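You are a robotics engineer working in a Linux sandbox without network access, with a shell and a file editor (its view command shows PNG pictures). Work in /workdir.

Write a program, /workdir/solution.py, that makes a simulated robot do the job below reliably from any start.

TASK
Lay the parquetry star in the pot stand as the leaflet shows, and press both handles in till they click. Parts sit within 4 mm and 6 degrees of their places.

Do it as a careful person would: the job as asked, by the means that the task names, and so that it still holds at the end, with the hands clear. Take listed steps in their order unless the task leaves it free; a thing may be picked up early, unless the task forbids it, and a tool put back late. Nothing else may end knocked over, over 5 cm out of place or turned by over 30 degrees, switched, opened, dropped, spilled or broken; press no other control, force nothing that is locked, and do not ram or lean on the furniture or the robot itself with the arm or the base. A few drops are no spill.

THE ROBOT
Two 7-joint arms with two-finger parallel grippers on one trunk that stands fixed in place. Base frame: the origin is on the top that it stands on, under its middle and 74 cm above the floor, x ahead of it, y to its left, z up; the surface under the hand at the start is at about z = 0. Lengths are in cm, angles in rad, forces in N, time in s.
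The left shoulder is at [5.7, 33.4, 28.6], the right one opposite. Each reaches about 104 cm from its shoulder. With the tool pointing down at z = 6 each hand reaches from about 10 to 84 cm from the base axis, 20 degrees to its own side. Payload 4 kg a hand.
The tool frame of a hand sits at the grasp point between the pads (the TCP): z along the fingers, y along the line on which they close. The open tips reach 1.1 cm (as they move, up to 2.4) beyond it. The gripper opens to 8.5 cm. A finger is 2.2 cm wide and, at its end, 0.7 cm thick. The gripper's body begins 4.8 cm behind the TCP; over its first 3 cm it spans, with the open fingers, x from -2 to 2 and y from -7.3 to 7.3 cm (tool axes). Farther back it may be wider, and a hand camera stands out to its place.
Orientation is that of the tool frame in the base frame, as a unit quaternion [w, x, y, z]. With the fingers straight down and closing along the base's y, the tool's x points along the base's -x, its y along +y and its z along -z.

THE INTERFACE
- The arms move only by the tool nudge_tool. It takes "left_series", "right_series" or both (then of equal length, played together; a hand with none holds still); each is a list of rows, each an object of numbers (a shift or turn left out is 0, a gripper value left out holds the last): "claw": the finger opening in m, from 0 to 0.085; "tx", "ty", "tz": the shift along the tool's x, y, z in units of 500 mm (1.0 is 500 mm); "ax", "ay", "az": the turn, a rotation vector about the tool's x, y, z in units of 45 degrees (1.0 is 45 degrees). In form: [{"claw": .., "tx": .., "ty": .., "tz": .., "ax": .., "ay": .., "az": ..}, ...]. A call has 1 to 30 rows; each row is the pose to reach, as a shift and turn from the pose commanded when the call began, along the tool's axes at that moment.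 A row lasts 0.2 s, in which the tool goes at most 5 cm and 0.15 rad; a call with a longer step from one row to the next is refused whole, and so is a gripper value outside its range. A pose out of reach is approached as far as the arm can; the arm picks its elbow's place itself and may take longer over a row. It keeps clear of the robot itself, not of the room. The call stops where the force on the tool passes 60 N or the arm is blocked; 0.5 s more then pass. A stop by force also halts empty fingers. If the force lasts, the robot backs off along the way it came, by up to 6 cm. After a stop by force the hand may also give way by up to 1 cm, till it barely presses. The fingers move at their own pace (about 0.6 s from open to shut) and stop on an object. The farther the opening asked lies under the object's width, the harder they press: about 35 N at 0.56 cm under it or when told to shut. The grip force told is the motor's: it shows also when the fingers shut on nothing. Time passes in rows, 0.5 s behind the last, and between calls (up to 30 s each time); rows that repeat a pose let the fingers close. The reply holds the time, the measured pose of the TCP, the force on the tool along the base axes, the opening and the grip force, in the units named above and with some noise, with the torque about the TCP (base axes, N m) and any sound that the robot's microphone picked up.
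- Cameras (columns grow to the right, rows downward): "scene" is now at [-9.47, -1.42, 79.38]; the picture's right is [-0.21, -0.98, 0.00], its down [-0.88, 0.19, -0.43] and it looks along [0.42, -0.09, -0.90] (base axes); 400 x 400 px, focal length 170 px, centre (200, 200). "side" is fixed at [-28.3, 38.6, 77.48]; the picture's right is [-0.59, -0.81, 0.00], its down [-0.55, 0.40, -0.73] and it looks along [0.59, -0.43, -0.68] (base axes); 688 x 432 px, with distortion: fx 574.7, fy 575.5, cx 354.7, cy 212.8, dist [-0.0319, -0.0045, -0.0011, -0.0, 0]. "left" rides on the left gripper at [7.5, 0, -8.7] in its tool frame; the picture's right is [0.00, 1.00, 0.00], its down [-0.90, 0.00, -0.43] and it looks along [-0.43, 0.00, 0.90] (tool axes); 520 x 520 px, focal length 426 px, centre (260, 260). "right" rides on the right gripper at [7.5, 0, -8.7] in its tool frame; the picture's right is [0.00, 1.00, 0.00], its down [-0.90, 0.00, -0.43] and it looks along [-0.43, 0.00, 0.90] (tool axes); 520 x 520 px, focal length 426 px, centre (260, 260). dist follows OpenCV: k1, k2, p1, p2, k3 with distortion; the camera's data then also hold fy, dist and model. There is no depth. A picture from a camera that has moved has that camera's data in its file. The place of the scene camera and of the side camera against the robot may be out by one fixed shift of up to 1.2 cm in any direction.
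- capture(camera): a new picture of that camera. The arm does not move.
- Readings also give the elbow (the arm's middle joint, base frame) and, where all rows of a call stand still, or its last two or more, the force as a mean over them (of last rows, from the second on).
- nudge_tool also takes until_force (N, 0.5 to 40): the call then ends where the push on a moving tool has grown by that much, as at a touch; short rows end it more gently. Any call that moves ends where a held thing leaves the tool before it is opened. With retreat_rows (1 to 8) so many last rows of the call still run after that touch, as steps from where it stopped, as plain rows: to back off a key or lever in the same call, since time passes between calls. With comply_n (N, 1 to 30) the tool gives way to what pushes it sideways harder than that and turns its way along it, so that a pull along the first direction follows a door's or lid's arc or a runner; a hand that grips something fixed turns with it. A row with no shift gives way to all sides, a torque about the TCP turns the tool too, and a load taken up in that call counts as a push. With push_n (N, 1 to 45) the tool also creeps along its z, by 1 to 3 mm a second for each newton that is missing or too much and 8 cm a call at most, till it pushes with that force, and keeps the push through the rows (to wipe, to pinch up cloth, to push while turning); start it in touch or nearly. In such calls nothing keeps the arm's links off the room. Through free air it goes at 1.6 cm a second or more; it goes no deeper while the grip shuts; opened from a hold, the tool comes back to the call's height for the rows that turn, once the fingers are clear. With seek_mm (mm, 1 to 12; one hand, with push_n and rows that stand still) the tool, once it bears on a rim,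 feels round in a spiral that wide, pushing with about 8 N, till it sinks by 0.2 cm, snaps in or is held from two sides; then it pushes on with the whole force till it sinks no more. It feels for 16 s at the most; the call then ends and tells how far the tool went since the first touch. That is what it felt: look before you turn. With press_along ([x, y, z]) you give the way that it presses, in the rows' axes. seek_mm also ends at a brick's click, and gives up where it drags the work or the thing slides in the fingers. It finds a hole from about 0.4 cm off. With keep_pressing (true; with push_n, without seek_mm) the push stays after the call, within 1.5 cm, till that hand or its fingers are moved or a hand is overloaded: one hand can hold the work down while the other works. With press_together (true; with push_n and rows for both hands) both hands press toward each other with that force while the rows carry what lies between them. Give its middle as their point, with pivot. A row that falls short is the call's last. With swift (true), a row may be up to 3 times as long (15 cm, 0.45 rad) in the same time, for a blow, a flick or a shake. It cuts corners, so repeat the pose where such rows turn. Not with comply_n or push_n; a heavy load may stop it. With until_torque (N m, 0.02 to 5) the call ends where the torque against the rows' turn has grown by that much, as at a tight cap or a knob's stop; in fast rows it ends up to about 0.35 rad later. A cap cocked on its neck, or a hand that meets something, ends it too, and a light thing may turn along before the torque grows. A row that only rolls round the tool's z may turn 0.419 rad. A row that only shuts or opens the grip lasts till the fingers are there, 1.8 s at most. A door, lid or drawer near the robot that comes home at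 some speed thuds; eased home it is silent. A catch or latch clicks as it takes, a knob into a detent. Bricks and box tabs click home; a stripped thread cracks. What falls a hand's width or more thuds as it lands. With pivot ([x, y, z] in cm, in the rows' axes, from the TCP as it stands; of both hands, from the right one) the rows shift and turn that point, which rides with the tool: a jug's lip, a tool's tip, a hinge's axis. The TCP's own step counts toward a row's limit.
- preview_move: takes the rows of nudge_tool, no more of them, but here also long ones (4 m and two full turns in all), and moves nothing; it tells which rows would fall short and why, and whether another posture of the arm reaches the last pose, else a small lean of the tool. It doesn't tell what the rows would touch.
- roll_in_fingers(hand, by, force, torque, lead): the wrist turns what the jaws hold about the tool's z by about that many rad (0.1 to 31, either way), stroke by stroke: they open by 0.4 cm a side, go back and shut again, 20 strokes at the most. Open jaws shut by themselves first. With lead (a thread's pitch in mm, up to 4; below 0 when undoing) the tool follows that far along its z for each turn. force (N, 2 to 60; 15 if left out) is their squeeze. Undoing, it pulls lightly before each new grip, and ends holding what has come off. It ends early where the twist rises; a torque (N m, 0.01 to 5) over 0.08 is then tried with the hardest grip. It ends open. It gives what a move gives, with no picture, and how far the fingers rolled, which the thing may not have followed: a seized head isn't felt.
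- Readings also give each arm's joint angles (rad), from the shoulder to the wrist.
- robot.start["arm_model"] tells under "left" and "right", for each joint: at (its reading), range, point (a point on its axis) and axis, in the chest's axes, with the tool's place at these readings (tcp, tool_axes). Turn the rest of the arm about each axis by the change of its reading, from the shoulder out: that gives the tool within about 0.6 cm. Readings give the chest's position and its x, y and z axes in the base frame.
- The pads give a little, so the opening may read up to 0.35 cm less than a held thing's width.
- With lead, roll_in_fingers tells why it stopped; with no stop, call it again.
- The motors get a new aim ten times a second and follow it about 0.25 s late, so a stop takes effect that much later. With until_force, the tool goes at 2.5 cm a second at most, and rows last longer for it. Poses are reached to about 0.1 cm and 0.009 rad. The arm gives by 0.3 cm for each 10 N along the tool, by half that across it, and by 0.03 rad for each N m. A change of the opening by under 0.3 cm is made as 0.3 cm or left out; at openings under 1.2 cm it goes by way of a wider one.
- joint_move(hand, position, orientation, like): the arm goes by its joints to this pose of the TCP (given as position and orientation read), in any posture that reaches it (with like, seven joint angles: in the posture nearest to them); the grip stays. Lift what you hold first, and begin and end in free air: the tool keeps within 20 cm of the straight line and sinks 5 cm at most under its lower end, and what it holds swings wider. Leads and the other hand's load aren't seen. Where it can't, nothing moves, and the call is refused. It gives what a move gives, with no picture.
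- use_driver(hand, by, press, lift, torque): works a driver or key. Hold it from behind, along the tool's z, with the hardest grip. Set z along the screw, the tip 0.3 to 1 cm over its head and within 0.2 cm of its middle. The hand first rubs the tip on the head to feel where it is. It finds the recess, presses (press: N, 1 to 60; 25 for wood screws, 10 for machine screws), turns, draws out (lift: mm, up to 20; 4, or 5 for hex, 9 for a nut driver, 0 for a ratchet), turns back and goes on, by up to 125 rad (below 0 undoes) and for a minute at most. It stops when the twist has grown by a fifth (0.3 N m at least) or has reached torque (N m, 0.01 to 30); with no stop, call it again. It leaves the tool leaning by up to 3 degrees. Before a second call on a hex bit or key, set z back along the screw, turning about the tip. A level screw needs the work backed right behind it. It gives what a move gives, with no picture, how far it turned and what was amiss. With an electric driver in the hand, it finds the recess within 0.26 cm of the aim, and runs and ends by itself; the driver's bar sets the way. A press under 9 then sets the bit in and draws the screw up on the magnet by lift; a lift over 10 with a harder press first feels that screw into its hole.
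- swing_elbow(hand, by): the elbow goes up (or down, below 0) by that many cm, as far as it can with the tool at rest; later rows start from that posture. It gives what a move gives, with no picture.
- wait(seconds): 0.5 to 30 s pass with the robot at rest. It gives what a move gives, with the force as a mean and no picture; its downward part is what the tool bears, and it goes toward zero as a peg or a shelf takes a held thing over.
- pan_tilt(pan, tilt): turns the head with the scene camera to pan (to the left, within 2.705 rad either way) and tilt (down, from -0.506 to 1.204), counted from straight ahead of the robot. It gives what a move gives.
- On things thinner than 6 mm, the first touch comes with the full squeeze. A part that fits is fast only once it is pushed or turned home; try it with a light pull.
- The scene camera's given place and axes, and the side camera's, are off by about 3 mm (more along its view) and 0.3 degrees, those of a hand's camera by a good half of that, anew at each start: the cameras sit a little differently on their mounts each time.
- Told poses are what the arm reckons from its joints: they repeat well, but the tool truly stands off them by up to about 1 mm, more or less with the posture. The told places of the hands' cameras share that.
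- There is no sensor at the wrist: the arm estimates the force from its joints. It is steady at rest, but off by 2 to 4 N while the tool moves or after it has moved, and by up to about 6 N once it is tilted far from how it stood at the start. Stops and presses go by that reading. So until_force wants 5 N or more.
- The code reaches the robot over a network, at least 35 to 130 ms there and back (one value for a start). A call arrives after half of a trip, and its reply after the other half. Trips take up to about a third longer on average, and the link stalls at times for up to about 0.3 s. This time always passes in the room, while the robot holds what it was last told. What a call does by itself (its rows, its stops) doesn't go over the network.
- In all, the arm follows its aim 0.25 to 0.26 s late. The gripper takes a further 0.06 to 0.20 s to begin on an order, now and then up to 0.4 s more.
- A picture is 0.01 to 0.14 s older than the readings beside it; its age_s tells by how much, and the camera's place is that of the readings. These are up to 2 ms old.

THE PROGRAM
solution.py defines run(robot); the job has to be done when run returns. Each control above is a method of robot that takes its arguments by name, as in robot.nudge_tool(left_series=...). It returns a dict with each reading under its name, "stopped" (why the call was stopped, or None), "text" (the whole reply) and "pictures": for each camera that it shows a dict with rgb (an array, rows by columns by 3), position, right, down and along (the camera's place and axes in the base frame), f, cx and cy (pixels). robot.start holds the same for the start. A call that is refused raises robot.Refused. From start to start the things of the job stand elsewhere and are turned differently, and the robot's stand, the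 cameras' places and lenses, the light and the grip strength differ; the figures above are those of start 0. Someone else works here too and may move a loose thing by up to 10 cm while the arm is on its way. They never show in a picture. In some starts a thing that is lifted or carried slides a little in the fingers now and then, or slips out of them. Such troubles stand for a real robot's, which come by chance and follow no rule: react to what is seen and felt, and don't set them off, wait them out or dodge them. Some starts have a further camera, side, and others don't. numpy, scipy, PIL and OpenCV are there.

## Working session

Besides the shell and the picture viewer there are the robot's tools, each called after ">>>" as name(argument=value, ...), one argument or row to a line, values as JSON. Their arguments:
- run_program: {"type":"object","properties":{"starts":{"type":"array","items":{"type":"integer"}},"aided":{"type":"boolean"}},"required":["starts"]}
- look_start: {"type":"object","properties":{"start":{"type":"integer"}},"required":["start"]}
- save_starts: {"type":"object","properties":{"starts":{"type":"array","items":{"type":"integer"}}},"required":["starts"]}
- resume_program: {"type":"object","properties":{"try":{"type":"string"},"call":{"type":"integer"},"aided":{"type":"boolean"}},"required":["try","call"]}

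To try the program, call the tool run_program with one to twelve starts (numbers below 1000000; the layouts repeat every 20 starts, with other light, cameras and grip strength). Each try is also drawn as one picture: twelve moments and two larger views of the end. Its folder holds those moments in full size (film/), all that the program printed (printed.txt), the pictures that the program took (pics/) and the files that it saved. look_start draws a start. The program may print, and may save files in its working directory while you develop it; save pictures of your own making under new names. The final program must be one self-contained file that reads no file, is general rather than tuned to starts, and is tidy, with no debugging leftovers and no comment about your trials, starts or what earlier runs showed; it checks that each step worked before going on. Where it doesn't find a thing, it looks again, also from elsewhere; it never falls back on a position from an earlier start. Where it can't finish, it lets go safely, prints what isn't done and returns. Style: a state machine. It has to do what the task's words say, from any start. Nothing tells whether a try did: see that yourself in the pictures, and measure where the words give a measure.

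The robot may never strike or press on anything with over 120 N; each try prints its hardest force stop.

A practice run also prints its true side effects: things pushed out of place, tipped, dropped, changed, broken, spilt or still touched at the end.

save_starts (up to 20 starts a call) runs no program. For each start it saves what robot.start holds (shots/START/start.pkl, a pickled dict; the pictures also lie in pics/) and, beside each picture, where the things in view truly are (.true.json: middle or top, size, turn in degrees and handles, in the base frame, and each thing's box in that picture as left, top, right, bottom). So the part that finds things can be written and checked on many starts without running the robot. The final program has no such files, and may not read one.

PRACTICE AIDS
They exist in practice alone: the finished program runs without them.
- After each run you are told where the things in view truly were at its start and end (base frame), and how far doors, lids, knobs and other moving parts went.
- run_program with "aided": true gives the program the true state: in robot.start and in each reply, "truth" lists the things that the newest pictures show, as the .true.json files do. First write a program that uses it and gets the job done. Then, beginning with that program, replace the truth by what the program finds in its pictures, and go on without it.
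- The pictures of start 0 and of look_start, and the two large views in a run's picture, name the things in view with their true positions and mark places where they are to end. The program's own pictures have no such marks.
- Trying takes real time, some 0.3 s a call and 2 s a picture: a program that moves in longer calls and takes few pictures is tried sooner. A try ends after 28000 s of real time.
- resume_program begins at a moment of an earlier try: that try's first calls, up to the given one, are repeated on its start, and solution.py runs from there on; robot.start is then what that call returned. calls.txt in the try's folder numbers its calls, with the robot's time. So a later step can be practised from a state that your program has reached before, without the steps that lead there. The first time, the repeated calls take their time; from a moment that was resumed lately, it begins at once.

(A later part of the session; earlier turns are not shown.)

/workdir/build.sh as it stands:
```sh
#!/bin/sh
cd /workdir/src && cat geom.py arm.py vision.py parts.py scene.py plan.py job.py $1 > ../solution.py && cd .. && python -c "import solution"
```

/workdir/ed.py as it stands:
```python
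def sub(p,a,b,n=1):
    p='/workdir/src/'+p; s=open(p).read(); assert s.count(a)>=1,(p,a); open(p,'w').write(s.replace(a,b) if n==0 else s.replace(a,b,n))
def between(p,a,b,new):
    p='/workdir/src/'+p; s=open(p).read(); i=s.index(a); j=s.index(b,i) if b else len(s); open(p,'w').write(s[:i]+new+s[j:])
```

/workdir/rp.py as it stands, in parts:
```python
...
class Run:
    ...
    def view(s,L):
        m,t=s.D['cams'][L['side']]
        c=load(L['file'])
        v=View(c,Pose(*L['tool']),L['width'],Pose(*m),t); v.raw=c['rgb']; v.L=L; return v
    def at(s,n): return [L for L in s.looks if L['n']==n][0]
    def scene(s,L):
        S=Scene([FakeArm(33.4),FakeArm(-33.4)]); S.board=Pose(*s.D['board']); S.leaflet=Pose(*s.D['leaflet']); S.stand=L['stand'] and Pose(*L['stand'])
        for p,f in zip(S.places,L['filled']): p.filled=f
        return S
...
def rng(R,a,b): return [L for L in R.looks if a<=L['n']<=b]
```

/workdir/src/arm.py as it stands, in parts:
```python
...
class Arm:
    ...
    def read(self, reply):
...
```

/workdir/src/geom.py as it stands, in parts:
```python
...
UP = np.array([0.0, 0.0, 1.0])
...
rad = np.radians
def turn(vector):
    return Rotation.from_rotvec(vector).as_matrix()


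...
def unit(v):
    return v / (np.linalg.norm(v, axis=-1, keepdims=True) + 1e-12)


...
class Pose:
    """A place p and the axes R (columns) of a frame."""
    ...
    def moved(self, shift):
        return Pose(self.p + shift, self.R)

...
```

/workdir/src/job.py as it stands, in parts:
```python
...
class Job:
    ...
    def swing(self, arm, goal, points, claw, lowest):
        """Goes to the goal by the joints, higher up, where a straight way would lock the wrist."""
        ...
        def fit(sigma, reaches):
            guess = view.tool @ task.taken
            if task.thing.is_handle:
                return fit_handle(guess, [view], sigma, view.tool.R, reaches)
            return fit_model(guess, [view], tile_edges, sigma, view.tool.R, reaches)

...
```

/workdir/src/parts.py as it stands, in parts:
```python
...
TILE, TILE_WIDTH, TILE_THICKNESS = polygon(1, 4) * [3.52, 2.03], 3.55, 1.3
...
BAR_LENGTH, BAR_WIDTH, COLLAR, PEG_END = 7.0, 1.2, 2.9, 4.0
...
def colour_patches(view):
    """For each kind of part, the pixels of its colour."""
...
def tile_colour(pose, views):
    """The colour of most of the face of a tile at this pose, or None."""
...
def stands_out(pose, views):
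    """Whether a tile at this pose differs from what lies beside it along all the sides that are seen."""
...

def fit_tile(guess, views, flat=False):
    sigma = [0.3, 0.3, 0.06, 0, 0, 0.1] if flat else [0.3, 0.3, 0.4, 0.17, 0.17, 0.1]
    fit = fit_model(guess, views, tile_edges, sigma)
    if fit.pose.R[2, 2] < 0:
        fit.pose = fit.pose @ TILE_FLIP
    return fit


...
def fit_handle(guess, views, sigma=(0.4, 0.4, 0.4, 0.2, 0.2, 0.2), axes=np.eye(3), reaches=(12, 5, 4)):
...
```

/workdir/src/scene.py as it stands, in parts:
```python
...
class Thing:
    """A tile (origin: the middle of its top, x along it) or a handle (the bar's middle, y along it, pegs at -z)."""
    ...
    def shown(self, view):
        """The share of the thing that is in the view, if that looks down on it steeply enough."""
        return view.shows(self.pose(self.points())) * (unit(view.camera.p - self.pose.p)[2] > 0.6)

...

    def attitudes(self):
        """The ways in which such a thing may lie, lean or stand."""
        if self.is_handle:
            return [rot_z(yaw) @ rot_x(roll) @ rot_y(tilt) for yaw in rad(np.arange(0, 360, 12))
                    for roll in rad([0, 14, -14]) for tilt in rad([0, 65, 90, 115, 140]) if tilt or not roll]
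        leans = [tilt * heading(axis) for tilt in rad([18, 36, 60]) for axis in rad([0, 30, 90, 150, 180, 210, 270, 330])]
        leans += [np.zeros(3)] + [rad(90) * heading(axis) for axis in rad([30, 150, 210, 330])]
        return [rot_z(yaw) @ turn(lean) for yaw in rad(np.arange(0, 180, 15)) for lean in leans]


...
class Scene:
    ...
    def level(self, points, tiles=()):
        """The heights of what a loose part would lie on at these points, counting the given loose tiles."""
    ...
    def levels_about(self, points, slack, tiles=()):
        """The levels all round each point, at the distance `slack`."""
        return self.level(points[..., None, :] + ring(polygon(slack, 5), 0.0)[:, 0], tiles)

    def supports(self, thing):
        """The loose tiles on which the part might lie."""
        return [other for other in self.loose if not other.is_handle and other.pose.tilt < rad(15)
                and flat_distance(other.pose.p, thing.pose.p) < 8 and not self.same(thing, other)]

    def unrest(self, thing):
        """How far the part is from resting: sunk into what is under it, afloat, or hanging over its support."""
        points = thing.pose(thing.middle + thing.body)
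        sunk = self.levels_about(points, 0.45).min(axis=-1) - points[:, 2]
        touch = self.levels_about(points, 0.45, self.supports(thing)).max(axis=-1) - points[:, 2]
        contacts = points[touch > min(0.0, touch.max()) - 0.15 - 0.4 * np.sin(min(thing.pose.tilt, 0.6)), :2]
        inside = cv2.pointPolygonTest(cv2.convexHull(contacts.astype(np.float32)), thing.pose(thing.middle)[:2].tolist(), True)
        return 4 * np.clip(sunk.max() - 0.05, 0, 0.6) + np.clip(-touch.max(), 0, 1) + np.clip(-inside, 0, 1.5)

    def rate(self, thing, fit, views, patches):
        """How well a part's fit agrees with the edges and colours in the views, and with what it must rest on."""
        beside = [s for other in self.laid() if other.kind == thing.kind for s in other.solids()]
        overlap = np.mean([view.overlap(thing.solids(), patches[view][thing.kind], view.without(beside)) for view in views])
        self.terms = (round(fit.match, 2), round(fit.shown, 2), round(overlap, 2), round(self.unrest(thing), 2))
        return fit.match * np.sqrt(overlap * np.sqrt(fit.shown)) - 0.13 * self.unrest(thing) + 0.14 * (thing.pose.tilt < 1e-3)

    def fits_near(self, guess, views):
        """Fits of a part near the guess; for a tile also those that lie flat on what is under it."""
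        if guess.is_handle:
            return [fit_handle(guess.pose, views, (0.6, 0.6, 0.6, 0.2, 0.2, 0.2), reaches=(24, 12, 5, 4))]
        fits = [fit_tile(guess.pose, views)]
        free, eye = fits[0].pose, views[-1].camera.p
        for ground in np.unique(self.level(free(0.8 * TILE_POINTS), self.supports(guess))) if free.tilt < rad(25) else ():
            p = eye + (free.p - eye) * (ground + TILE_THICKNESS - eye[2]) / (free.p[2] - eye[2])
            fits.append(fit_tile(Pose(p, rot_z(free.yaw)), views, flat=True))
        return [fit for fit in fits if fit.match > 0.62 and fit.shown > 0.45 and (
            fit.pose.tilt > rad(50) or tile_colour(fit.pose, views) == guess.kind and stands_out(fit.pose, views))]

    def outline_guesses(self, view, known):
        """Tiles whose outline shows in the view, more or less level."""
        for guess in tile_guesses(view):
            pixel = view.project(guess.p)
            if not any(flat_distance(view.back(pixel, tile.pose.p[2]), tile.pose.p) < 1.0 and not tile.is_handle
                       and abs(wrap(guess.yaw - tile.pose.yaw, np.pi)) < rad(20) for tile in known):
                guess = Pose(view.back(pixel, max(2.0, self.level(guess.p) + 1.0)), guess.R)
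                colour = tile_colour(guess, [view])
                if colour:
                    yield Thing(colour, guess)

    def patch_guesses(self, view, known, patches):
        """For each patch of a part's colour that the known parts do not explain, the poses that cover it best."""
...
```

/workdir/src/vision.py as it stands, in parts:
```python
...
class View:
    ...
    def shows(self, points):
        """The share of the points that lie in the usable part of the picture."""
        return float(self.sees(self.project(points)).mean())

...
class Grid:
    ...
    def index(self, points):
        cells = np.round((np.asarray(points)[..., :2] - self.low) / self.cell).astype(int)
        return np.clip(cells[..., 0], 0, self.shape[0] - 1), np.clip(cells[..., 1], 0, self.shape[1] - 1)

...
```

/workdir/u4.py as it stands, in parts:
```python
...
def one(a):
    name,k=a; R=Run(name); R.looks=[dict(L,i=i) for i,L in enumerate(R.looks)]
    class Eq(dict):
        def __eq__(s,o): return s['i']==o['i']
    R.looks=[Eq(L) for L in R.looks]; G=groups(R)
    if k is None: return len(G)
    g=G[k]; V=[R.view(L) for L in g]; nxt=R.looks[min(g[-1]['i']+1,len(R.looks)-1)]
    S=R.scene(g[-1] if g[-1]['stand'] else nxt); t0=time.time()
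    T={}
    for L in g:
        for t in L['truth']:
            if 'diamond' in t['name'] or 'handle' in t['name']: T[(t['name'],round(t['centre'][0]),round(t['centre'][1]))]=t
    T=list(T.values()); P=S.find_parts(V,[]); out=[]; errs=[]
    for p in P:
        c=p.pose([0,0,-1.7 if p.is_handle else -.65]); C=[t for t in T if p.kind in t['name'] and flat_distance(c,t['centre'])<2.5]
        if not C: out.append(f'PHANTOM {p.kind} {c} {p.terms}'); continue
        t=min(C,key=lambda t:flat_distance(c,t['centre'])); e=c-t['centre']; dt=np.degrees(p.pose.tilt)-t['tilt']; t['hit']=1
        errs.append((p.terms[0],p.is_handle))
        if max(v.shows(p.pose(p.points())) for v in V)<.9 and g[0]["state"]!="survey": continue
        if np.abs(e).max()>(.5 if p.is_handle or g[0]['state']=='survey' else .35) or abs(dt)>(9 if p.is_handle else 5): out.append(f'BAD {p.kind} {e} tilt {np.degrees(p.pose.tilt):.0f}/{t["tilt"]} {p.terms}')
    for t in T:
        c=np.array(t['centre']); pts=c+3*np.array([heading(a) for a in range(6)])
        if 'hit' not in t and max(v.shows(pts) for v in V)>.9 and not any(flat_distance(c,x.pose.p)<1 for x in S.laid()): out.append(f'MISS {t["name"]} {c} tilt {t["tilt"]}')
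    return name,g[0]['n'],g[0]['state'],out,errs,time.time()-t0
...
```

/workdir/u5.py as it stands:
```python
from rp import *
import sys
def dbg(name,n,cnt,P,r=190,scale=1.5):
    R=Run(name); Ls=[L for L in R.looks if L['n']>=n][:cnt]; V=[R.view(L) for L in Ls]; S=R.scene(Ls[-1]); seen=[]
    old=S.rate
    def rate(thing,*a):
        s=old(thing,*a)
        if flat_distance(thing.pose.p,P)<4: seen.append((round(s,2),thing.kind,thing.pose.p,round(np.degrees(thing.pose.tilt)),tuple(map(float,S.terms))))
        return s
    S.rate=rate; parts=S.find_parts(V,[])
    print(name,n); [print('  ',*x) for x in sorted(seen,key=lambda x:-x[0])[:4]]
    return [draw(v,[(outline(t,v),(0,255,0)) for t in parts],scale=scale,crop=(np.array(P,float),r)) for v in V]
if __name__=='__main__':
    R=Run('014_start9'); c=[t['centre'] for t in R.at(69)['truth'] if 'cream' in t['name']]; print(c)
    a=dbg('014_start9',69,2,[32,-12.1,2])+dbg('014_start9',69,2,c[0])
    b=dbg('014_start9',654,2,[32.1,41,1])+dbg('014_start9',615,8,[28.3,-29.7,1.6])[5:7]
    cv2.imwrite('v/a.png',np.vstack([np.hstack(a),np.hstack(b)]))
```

```bash
cd /workdir && cat > e1.py <<'EOF'
from ed import *
sub('scene.py','''    def attitudes(self):''','''    def lies_flat(self):
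        return abs(self.pose.tilt - self.is_handle * np.pi / 2) < 1e-3

    def flattened(self, ground, eye):
        """The pose in which the thing lies flat on the level `ground` and looks much the same from `eye`."""
        axis = self.pose.R[:, 2]
        R = turn(swing(axis, unit(axis * [1, 1, 0]) if self.is_handle else UP)) @ self.pose.R
        if self.is_handle:
            R = turn(swing(R[:, 1], unit(R[:, 1] * [1, 1, 0]))) @ R
        sight = self.pose(self.middle) - eye
        height = ground + (BAR_WIDTH if self.is_handle else TILE_THICKNESS) / 2
        return Pose(eye + sight * (height - eye[2]) / sight[2] - R @ self.middle, R)

    def attitudes(self):''')
sub('scene.py','0.14 * (thing.pose.tilt < 1e-3)','0.14 * thing.lies_flat()')
between('scene.py','    def fits_near(self','    def outline_guesses','''    def fits_near(self, guess, views):
        """Fits of a part near the guess: a free one, and those that lie flat on what is under it."""
        fit_part = fit_loose_handle if guess.is_handle else fit_tile
        fits = [fit_part(guess.pose, views)]
        free = Thing(guess.kind, fits[0].pose)
        if abs(free.pose.tilt - free.is_handle * np.pi / 2) < rad(45 if free.is_handle else 25):
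            for ground in np.unique(self.level(free.pose(free.middle + 0.8 * free.body), self.supports(guess))):
                fits.append(fit_part(free.flattened(ground, views[-1].camera.p), views, flat=True))
        return [fit for fit in fits if guess.is_handle or fit.match > 0.62 and fit.shown > 0.45 and (
            fit.pose.tilt > rad(50) or tile_colour(fit.pose, views) == guess.kind and stands_out(fit.pose, views))]

''')
s=open('src/parts.py').read()
s+='''

def fit_loose_handle(guess, views, flat=False):
    sigma = (0.5, 0.5, 0.08, 0, 0, 0.15) if flat else (0.6, 0.6, 0.6, 0.2, 0.2, 0.2)
    return fit_handle(guess, views, sigma, reaches=(24, 12, 5, 4)[flat:])
'''
open('src/parts.py','w').write(s)
EOF
python e1.py && ./build.sh dbg.py && OMP_NUM_THREADS=1 OPENBLAS_NUM_THREADS=1 timeout 570 python u4.py 014_start0 014_start9 018_start213 2>&1 | cut -c1-170 | tail -40
```

```text
014_start0 37 approach PHANTOM cream [35.63 18.65  4.09] ((0.49), 1, 0.84, 0.58, (0.87), (1.52))
014_start0 63 inspect MISS red diamond [ 44.5 -22.9   1.6] tilt 0
014_start0 284 approach MISS bar handle [ 29.3 -47.8   0.6] tilt 91
014_start0 387 approach BAD handle [-1.29 -1.12 -1.99] tilt 4/88 ((0.36), 1, 0.74, 0.93, (0.85), (2.4))
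014_start9 8 survey BAD handle [-0.19  0.04 -0.72] tilt 90/88 ((0.41), 3, 0.71, 1.0, (0.67), (2.4))
014_start9 69 approach BAD cream [ 0.01 -0.01  0.12] tilt 8/0 ((0.81), 2, 0.9, 1.0, (0.92), (0.37))
014_start9 69 approach MISS black diamond [ 32.  -12.1   1.6] tilt 0
014_start9 69 approach MISS red diamond [ 23.2 -11.5   1.6] tilt 0
014_start9 79 survey BAD handle [-0.62  0.58  1.66] tilt 152/88 ((0.54), 2, 0.76, 0.86, (0.56), (0.05))
014_start9 119 approach MISS black diamond [ 32.  -12.1   1.6] tilt 0
014_start9 119 approach MISS red diamond [ 23.2 -11.5   1.6] tilt 0
014_start9 505 approach MISS red diamond [18.9 28.9  1.6] tilt 0
014_start9 654 approach MISS bar handle [ 28.3 -29.7   1.6] tilt 124
018_start213 11 survey BAD red [-0.05  0.02 -0.39] tilt 0/9 ((0.82), 4, 0.75, 0.92, (0.86), (0.0))
018_start213 11 survey BAD handle [-0.31 -0.18 -0.63] tilt 90/110 ((0.63), 2, 0.61, 1.0, (0.7), (0.11))
018_start213 266 search MISS bar handle [ 22.9 -46.3   1.2] tilt 110
018_start213 273 search MISS red diamond [32.   7.1  1.6] tilt 0
018_start213 563 approach MISS bar handle [33.1 16.7  1.5] tilt 91
018_start213 563 approach MISS bar handle [ 22.9 -46.3   1.2] tilt 110
018_start213 691 approach MISS bar handle [33.7 14.   1.5] tilt 91
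018_start213 724 approach MISS bar handle [30.2  8.   1.5] tilt 91
85 groups 21 issues; tile scores [0.5  0.78 0.86 0.95] handles [0.35 0.44 0.63] time [ 2.22 19.69 30.78]
```

```bash
cd /workdir && cat > t17.py <<'EOF'
from u5 import *
R=Run('014_start9'); print([(t['centre'],t['tilt']) for t in R.at(8)['truth'] if 'handle' in t['name']],[(t['centre'],t['tilt']) for L in rng(R,79,100) for t in L['truth'] if 'handle' in t['name']][:4])
R0=Run('014_start0'); print([(t['centre'],t['tilt']) for L in rng(R0,387,392) for t in L['truth'] if 'handle' in t['name']])
EOF
python t17.py
```

```text
[([32.1, 41.0, 1.1], 88), ([28.3, -29.7, 1.6], 126)] [([32.1, 41.0, 1.1], 88), ([28.3, -29.7, 1.6], 126), ([32.1, 41.0, 1.1], 88), ([28.3, -29.7, 1.6], 126)]
[([32.2, 31.9, 1.2], 88), ([29.3, -47.8, 0.6], 91), ([32.2, 31.9, 1.2], 88), ([29.3, -47.8, 0.6], 91)]
```

```bash
cd /workdir && cat > t17.py <<'EOF'
from u5 import *
a=dbg('014_start9',2,4,[32.1,41,1.1],r=90,scale=2.5)[:2]+dbg('014_start9',79,4,[32.1,41,1.1],r=90,scale=2.5)[:2]
b=dbg('014_start0',387,2,[32.2,31.9,1.2],r=150,scale=1.5)
b+=[b[0]*0]*2
cv2.imwrite('v/a.png',np.vstack([np.hstack(a),np.hstack(b)]))
EOF
python t17.py
```

```text
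Traceback (most recent call last):
  File "/workdir/t17.py", line 2, in <module>
    a=dbg('014_start9',2,4,[32.1,41,1.1],r=90,scale=2.5)[:2]+dbg('014_start9',79,4,[32.1,41,1.1],r=90,scale=2.5)[:2]
      ~~~^^^^^^^^^^^^^^^^^^^^^^^^^^^^^^^^^^^^^^^^^^^^^^^
  File "/workdir/u5.py", line 10, in dbg
    S.rate=rate; parts=S.find_parts(V,[])
                       ~~~~~~~~~~~~^^^^^^
  File "<string>", line 300, in find_parts
  File "<string>", line 247, in outline_guesses
  File "<string>", line 163, in level
AttributeError: 'NoneType' object has no attribute 'inverse'
```

View /workdir/v/a.png

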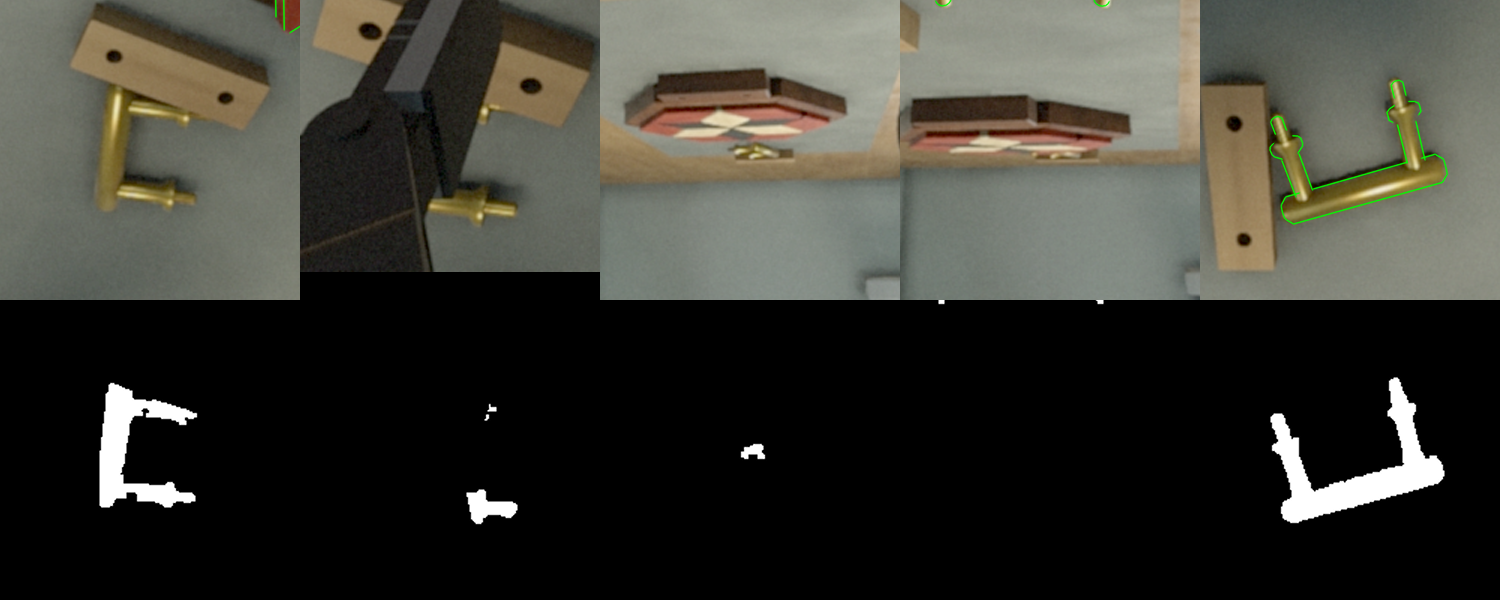

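```bash
cd /workdir && sed -i "s/S=R.scene(Ls\[-1\]); seen=\[\]/S=R.scene(Ls[-1] if Ls[-1]['stand'] else [L for L in R.looks if L['stand']][0]); seen=[]/" u5.py && python t17.py
```

```text
014_start9 2
   0.41 handle [30.31 41.64  0.4 ] 90 (0.71, 1.0, 0.67, 2.4)
   0.41 handle [30.31 41.59  0.39] 90 (0.71, 1.0, 0.67, 2.4)
   0.41 handle [30.31 41.61  0.38] 90 (0.71, 1.0, 0.67, 2.4)
   0.4 handle [30.32 41.62  0.38] 90 (0.7, 1.0, 0.67, 2.4)
014_start9 79
   0.54 handle [30.68 41.59  1.26] 152 (0.76, 0.86, 0.56, 0.05)
   0.37 handle [30.37 41.51  0.69] 90 (0.75, 0.78, 0.58, 2.4)
   0.36 handle [30.36 41.48  0.67] 90 (0.73, 0.78, 0.59, 2.4)
   0.36 handle [30.37 41.49  0.69] 90 (0.74, 0.78, 0.58, 2.4)
014_start0 387
   0.36 handle [30.88 30.89  0.9 ] 4 (0.74, 0.93, 0.85, 2.4)
   0.36 handle [30.88 30.89  0.9 ] 4 (0.74, 0.93, 0.85, 2.4)
   0.12 handle [31.28 30.86  1.86] 146 (0.52, 0.74, 0.42, 1.5)
   -0.08 handle [31.57 31.5   0.39] 140 (0.4, 0.76, 0.41, 2.45)Traceback (most recent call last):
  File "/workdir/t17.py", line 5, in <module>
    cv2.imwrite('v/a.png',np.vstack([np.hstack(a),np.hstack(b)]))
                          ~~~~~~~~~^^^^^^^^^^^^^^^^^^^^^^^^^^^^^
    return _nx.concatenate(arrs, 0, dtype=dtype, casting=casting)
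           ~~~~~~~~~~~~~~~^^^^^^^^^^^^^^^^^^^^^^^^^^^^^^^^^^^^^^^
ValueError: all the input array dimensions except for the concatenation axis must match exactly, but along dimension 1, the array at index 0 has size 720 and the array at index 1 has size 1200
```

View /workdir/v/a.png

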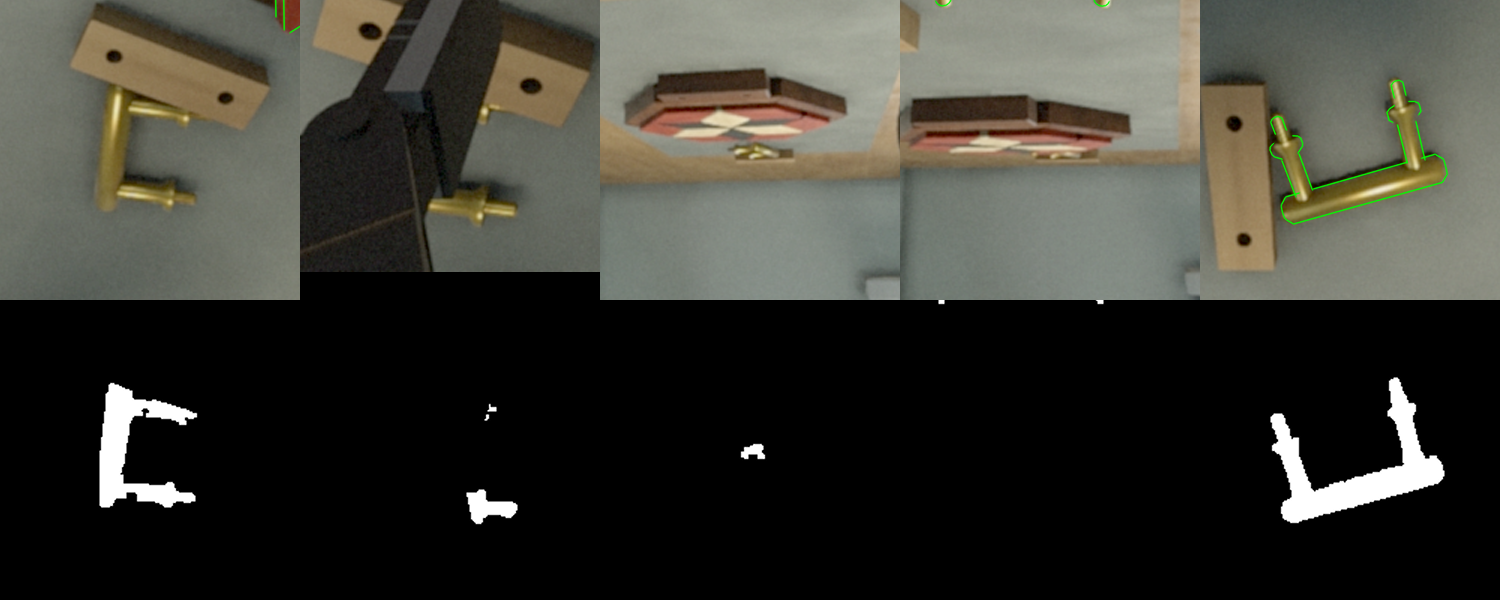

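```bash
cd /workdir && cat > t17.py <<'EOF'
from u5 import *
a=dbg('014_start9',2,4,[32.1,41,1.1],r=150,scale=4)[:2]+dbg('014_start9',79,4,[32.1,41,1.1],r=150,scale=4)[:2]
b=dbg('014_start0',387,2,[32.2,31.9,1.2],r=150,scale=1.5)
b+=[b[0]*0]*2
cv2.imwrite('v/a.png',np.vstack([np.hstack(a),np.hstack(b)]))
EOF
python t17.py >/dev/null
```

```text
(no output)
```

View /workdir/v/a.png

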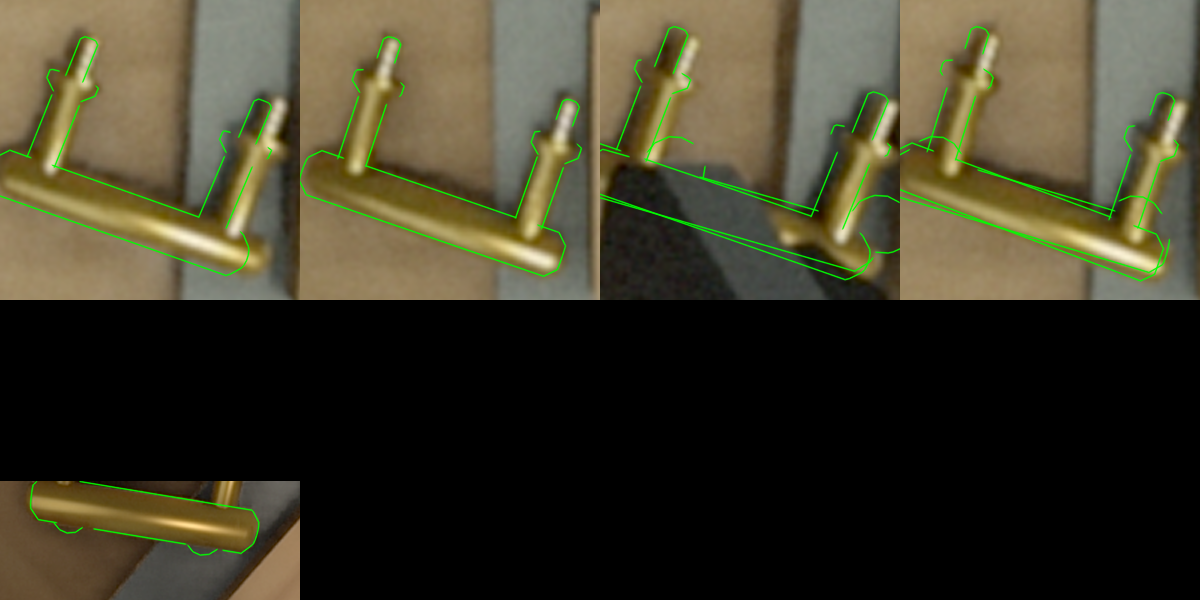

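```bash
cd /workdir && cat > t17.py <<'EOF'
from u5 import *
R=Run('014_start9')
for n in (2,79):
    Ls=[L for L in R.looks if L['n']>=n][:4]; V=[R.view(L) for L in Ls]; S=R.scene([L for L in R.looks if L['stand']][0])
    P={v:colour_patches(v) for v in V}
    for v in V:
        for g in S.patch_guesses(v,[],P[v]):
            if g.is_handle and g.pose.p[1]>0:
                near=[w for w in V if w is not v and g.shown(w)>.5]+[v]
                f=fit_loose_handle(g.pose,near); t=Thing('handle',f.pose); s=S.rate(t,f,near,P)
                d=lambda p:(p.p,round(np.degrees(p.tilt)),round(np.degrees(np.arcsin(p.R[2,1]))))
                print(n,V.index(v),len(near),d(g.pose),'->',d(f.pose),round(s,2),tuple(map(float,S.terms)))
EOF
python t17.py
```

```text
2 0 3 (array([30.46, 41.71,  1.14]), 114, 14) -> (array([30.37, 41.67,  0.48]), 92, 10) 0.32 (0.76, 1.0, 0.69, 2.4)
2 0 3 (array([30.92, 41.93,  1.5 ]), 140, 0) -> (array([30.38, 41.66,  0.56]), 118, 10) 0.17 (0.59, 1.0, 0.62, 2.23)
2 0 3 (array([30.76, 42.25,  1.82]), 114, -14) -> (array([30.24, 41.69, -0.03]), 125, 1) 0.21 (0.66, 1.0, 0.63, 2.4)
2 0 3 (array([30.68, 42.18,  2.34]), 66, 14) -> (array([30.32, 41.71,  0.4 ]), 92, 10) 0.3 (0.74, 1.0, 0.68, 2.4)
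2 0 3 (array([30.37, 41.94,  1.21]), 90, 14) -> (array([30.31, 41.72,  0.37]), 92, 10) 0.31 (0.76, 1.0, 0.68, 2.4)
2 0 3 (array([30.6 , 42.16,  2.11]), 90, -14) -> (array([30.4 , 41.64,  0.67]), 87, 12) 0.34 (0.74, 1.0, 0.71, 2.14)
2 1 3 (array([30.78, 41.75,  2.21]), 114, -14) -> (array([30.36, 41.67,  0.43]), 93, 9) 0.32 (0.75, 1.0, 0.69, 2.4)
2 1 3 (array([30.43, 41.71,  1.14]), 114, 14) -> (array([30.36, 41.68,  0.49]), 91, 10) 0.32 (0.76, 1.0, 0.7, 2.4)
2 1 3 (array([31.16, 41.67,  2.26]), 138, -14) -> (array([30.6 , 41.4 ,  1.11]), 162, -7) -0.01 (0.64, 1.0, 0.48, 3.49)
2 1 3 (array([30.3 , 41.88,  1.21]), 90, 14) -> (array([30.3 , 41.72,  0.35]), 92, 10) 0.29 (0.73, 1.0, 0.68, 2.4)
2 1 3 (array([31.62, 41.26,  3.8 ]), 0, 0) -> (array([30.99, 41.05,  2.56]), 19, -8) 0.13 (0.64, 1.0, 0.48, 2.4)
2 1 3 (array([31.62, 41.26,  3.8 ]), 0, 0) -> (array([30.99, 41.05,  2.56]), 19, 8) 0.13 (0.64, 1.0, 0.48, 2.4)
2 2 3 (array([30.34, 41.51,  1.21]), 90, 14) -> (array([30.37, 41.68,  0.46]), 92, 10) 0.32 (0.76, 1.0, 0.69, 2.4)
2 2 3 (array([30.57, 41.02,  2.34]), 66, 14) -> (array([30.33, 41.7 ,  0.41]), 92, 10) 0.3 (0.74, 1.0, 0.68, 2.4)
2 2 3 (array([30.59, 41.14,  1.44]), 115, 0) -> (array([30.32, 41.7 ,  0.42]), 92, 10) 0.3 (0.74, 1.0, 0.68, 2.4)
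2 2 3 (array([30.6 , 40.97,  2.26]), 90, -14) -> (array([30.32, 41.71,  0.42]), 92, 10) 0.29 (0.73, 1.0, 0.68, 2.4)
2 2 3 (array([30.25, 41.1 ,  1.21]), 90, 14) -> (array([30.28, 40.84, -0.16]), 128, 1) 0.1 (0.65, 1.0, 0.4, 2.4)
2 2 3 (array([30.79, 40.55,  3.24]), 66, -14) -> (array([30.68, 41.71,  1.33]), 75, 9) 0.25 (0.66, 1.0, 0.66, 2.18)
79 1 3 (array([30.7 , 41.89,  1.44]), 115, 0) -> (array([30.01, 41.59, -0.07]), 108, 18) 0.09 (0.58, 0.8, 0.52, 2.4)
79 1 2 (array([31.04, 41.67,  1.5 ]), 140, 0) -> (array([30.68, 41.59,  1.26]), 152, 7) 0.54 (0.76, 0.86, 0.56, 0.05)
79 1 3 (array([30.37, 41.89,  1.21]), 90, 14) -> (array([30.51, 41.61,  0.91]), 86, 17) 0.26 (0.77, 0.79, 0.58, 2.28)
79 1 3 (array([30.76, 41.95,  2.26]), 90, -14) -> (array([30.45, 41.56,  0.85]), 87, 12) 0.32 (0.73, 0.79, 0.61, 1.61)
79 1 3 (array([30.76, 41.98,  2.34]), 66, 14) -> (array([30.52, 41.62,  0.94]), 86, 17) 0.28 (0.78, 0.8, 0.58, 2.16)
79 1 2 (array([31.86, 41.57,  3.8 ]), 0, 0) -> (array([31.44, 41.14,  3.26]), 19, -8) 0.03 (0.76, 0.81, 0.54, 3.9)
79 2 3 (array([30.23, 41.24,  1.21]), 90, 14) -> (array([30.38, 41.58,  0.72]), 85, 9) 0.21 (0.73, 0.78, 0.59, 2.4)
79 2 3 (array([30.47, 41.2 ,  1.14]), 114, 14) -> (array([30.47, 41.5 ,  0.35]), 94, 12) 0.2 (0.75, 0.81, 0.51, 2.4)
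79 2 3 (array([30.94, 41.03,  2.21]), 114, -14) -> (array([30.46, 41.58,  0.97]), 92, -2) 0.07 (0.75, 0.78, 0.58, 3.61)
79 2 3 (array([30.68, 41.09,  2.26]), 90, -14) -> (array([30.44, 41.6 ,  0.72]), 85, 7) 0.24 (0.78, 0.79, 0.57, 2.4)
79 2 3 (array([30.61, 41.08,  2.34]), 66, 14) -> (array([30.56, 41.66,  1.  ]), 91, 14) 0.36 (0.76, 0.8, 0.55, 1.32)
79 2 3 (array([30.94, 40.77,  3.24]), 66, -14) -> (array([30.46, 41.58,  0.91]), 80, 5) 0.2 (0.72, 0.77, 0.58, 2.4)
```

```bash
cd /workdir && cat > e1.py <<'EOF'
from ed import *
between('scene.py','    def fits_near(self','    def outline_guesses','''    def rested(self, thing, eye):
        """The part's pose, moved along the sight from `eye` until it just touches what is under it."""
        pose, sight = thing.pose, thing.pose.p - eye
        for _ in range(2):
            points = pose(thing.middle + thing.body)
            ground = self.levels_about(points, 0.45, self.supports(thing)).min(axis=-1)
            pose = pose.moved(np.max(ground - points[:, 2]) * sight / sight[2])
        return pose

    def fits_near(self, guess, views):
        """Fits of a part near the guess: a free one, and those that rest or lie flat on what is under it."""
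        fit_part, eye = fit_loose_handle if guess.is_handle else fit_tile, views[-1].camera.p
        fits = [fit_part(guess.pose, views)]
        free = Thing(guess.kind, fits[0].pose)
        poses = [self.rested(free, eye)] if fits[0].match > 0.55 and self.unrest(free) > 0.3 else []
        if abs(free.pose.tilt - free.is_handle * np.pi / 2) < rad(45 if free.is_handle else 25):
            grounds = np.unique(self.level(free.pose(free.middle + 0.8 * free.body), self.supports(guess)))
            poses += [free.flattened(ground, eye) for ground in grounds]
        fits += [fit_part(pose, views, resting=True) for pose in poses]
        return [fit for fit in fits if guess.is_handle or fit.match > 0.62 and fit.shown > 0.45 and (
            fit.pose.tilt > rad(50) or tile_colour(fit.pose, views) == guess.kind and stands_out(fit.pose, views))]

''')
sub('parts.py','def fit_tile(guess, views, flat=False):\n    sigma = [0.3, 0.3, 0.06, 0, 0, 0.1] if flat','def fit_tile(guess, views, resting=False):\n    sigma = [0.3, 0.3, 0.06, 0, 0, 0.1] if resting')
between('parts.py','def fit_loose_handle',None,'''def fit_loose_handle(guess, views, resting=False):
    if resting:
        return fit_handle(guess, views, (0.5, 0.5, 0.04, 0, 0, 0.15))
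    return fit_handle(guess, views, (0.6, 0.6, 0.6, 0.2, 0.2, 0.2), reaches=(24, 12, 5, 4))
''')
sub('../u4.py',"if 'hit' not in t and max(v.shows(pts) for v in V)>.9","if 'hit' not in t and max(v.shows(pts)*(unit(v.camera.p-c)[2]>.65) for v in V)>.9")
EOF
python e1.py && ./build.sh dbg.py && OMP_NUM_THREADS=1 OPENBLAS_NUM_THREADS=1 timeout 570 python u4.py 014_start0 014_start9 018_start213 2>&1 | cut -c1-170 | tail -40
```

```text
014_start0 8 survey BAD handle [-0.01  0.02 -0.1 ] tilt 67/88 ((0.51), 3, 0.63, 0.98, (0.65), (0.0))
014_start0 37 approach PHANTOM cream [35.63 18.65  4.09] ((0.49), 1, 0.84, 0.58, (0.87), (1.52))
014_start0 387 approach BAD handle [-1.29 -1.12 -1.99] tilt 4/88 ((0.36), 1, 0.74, 0.93, (0.85), (2.4))
014_start9 69 approach BAD cream [0.02 0.04 0.18] tilt 6/0 ((0.85), 2, 0.92, 1.0, (0.9), (0.16))
014_start9 79 survey BAD handle [-0.62  0.58  1.66] tilt 152/88 ((0.54), 2, 0.76, 0.86, (0.56), (0.05))
018_start213 11 survey BAD red [-0.05  0.02 -0.39] tilt 0/9 ((0.82), 4, 0.75, 0.92, (0.86), (0.0))
85 groups 6 issues; tile scores [0.51 0.78 0.86 0.95] handles [0.36 0.54 0.67] time [ 1.99 19.34 34.73]
```

```bash
cd /workdir && cat > e1.py <<'EOF'
from ed import *
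sub('scene.py','''        return 4 * np.clip(sunk.max() - 0.05, 0, 0.6) + np.clip(-touch.max(), 0, 1) + np.clip(-inside, 0, 1.5)''',
'''        hanging = 1.5 if thing.pose.tilt > rad(145) else np.clip(-inside, 0, 1.5)
        return 4 * np.clip(sunk.max() - 0.05, 0, 0.6) + np.clip(-touch.max(), 0, 1) + hanging''')
EOF
python e1.py && ./build.sh dbg.py
```

```text
(no output)
```

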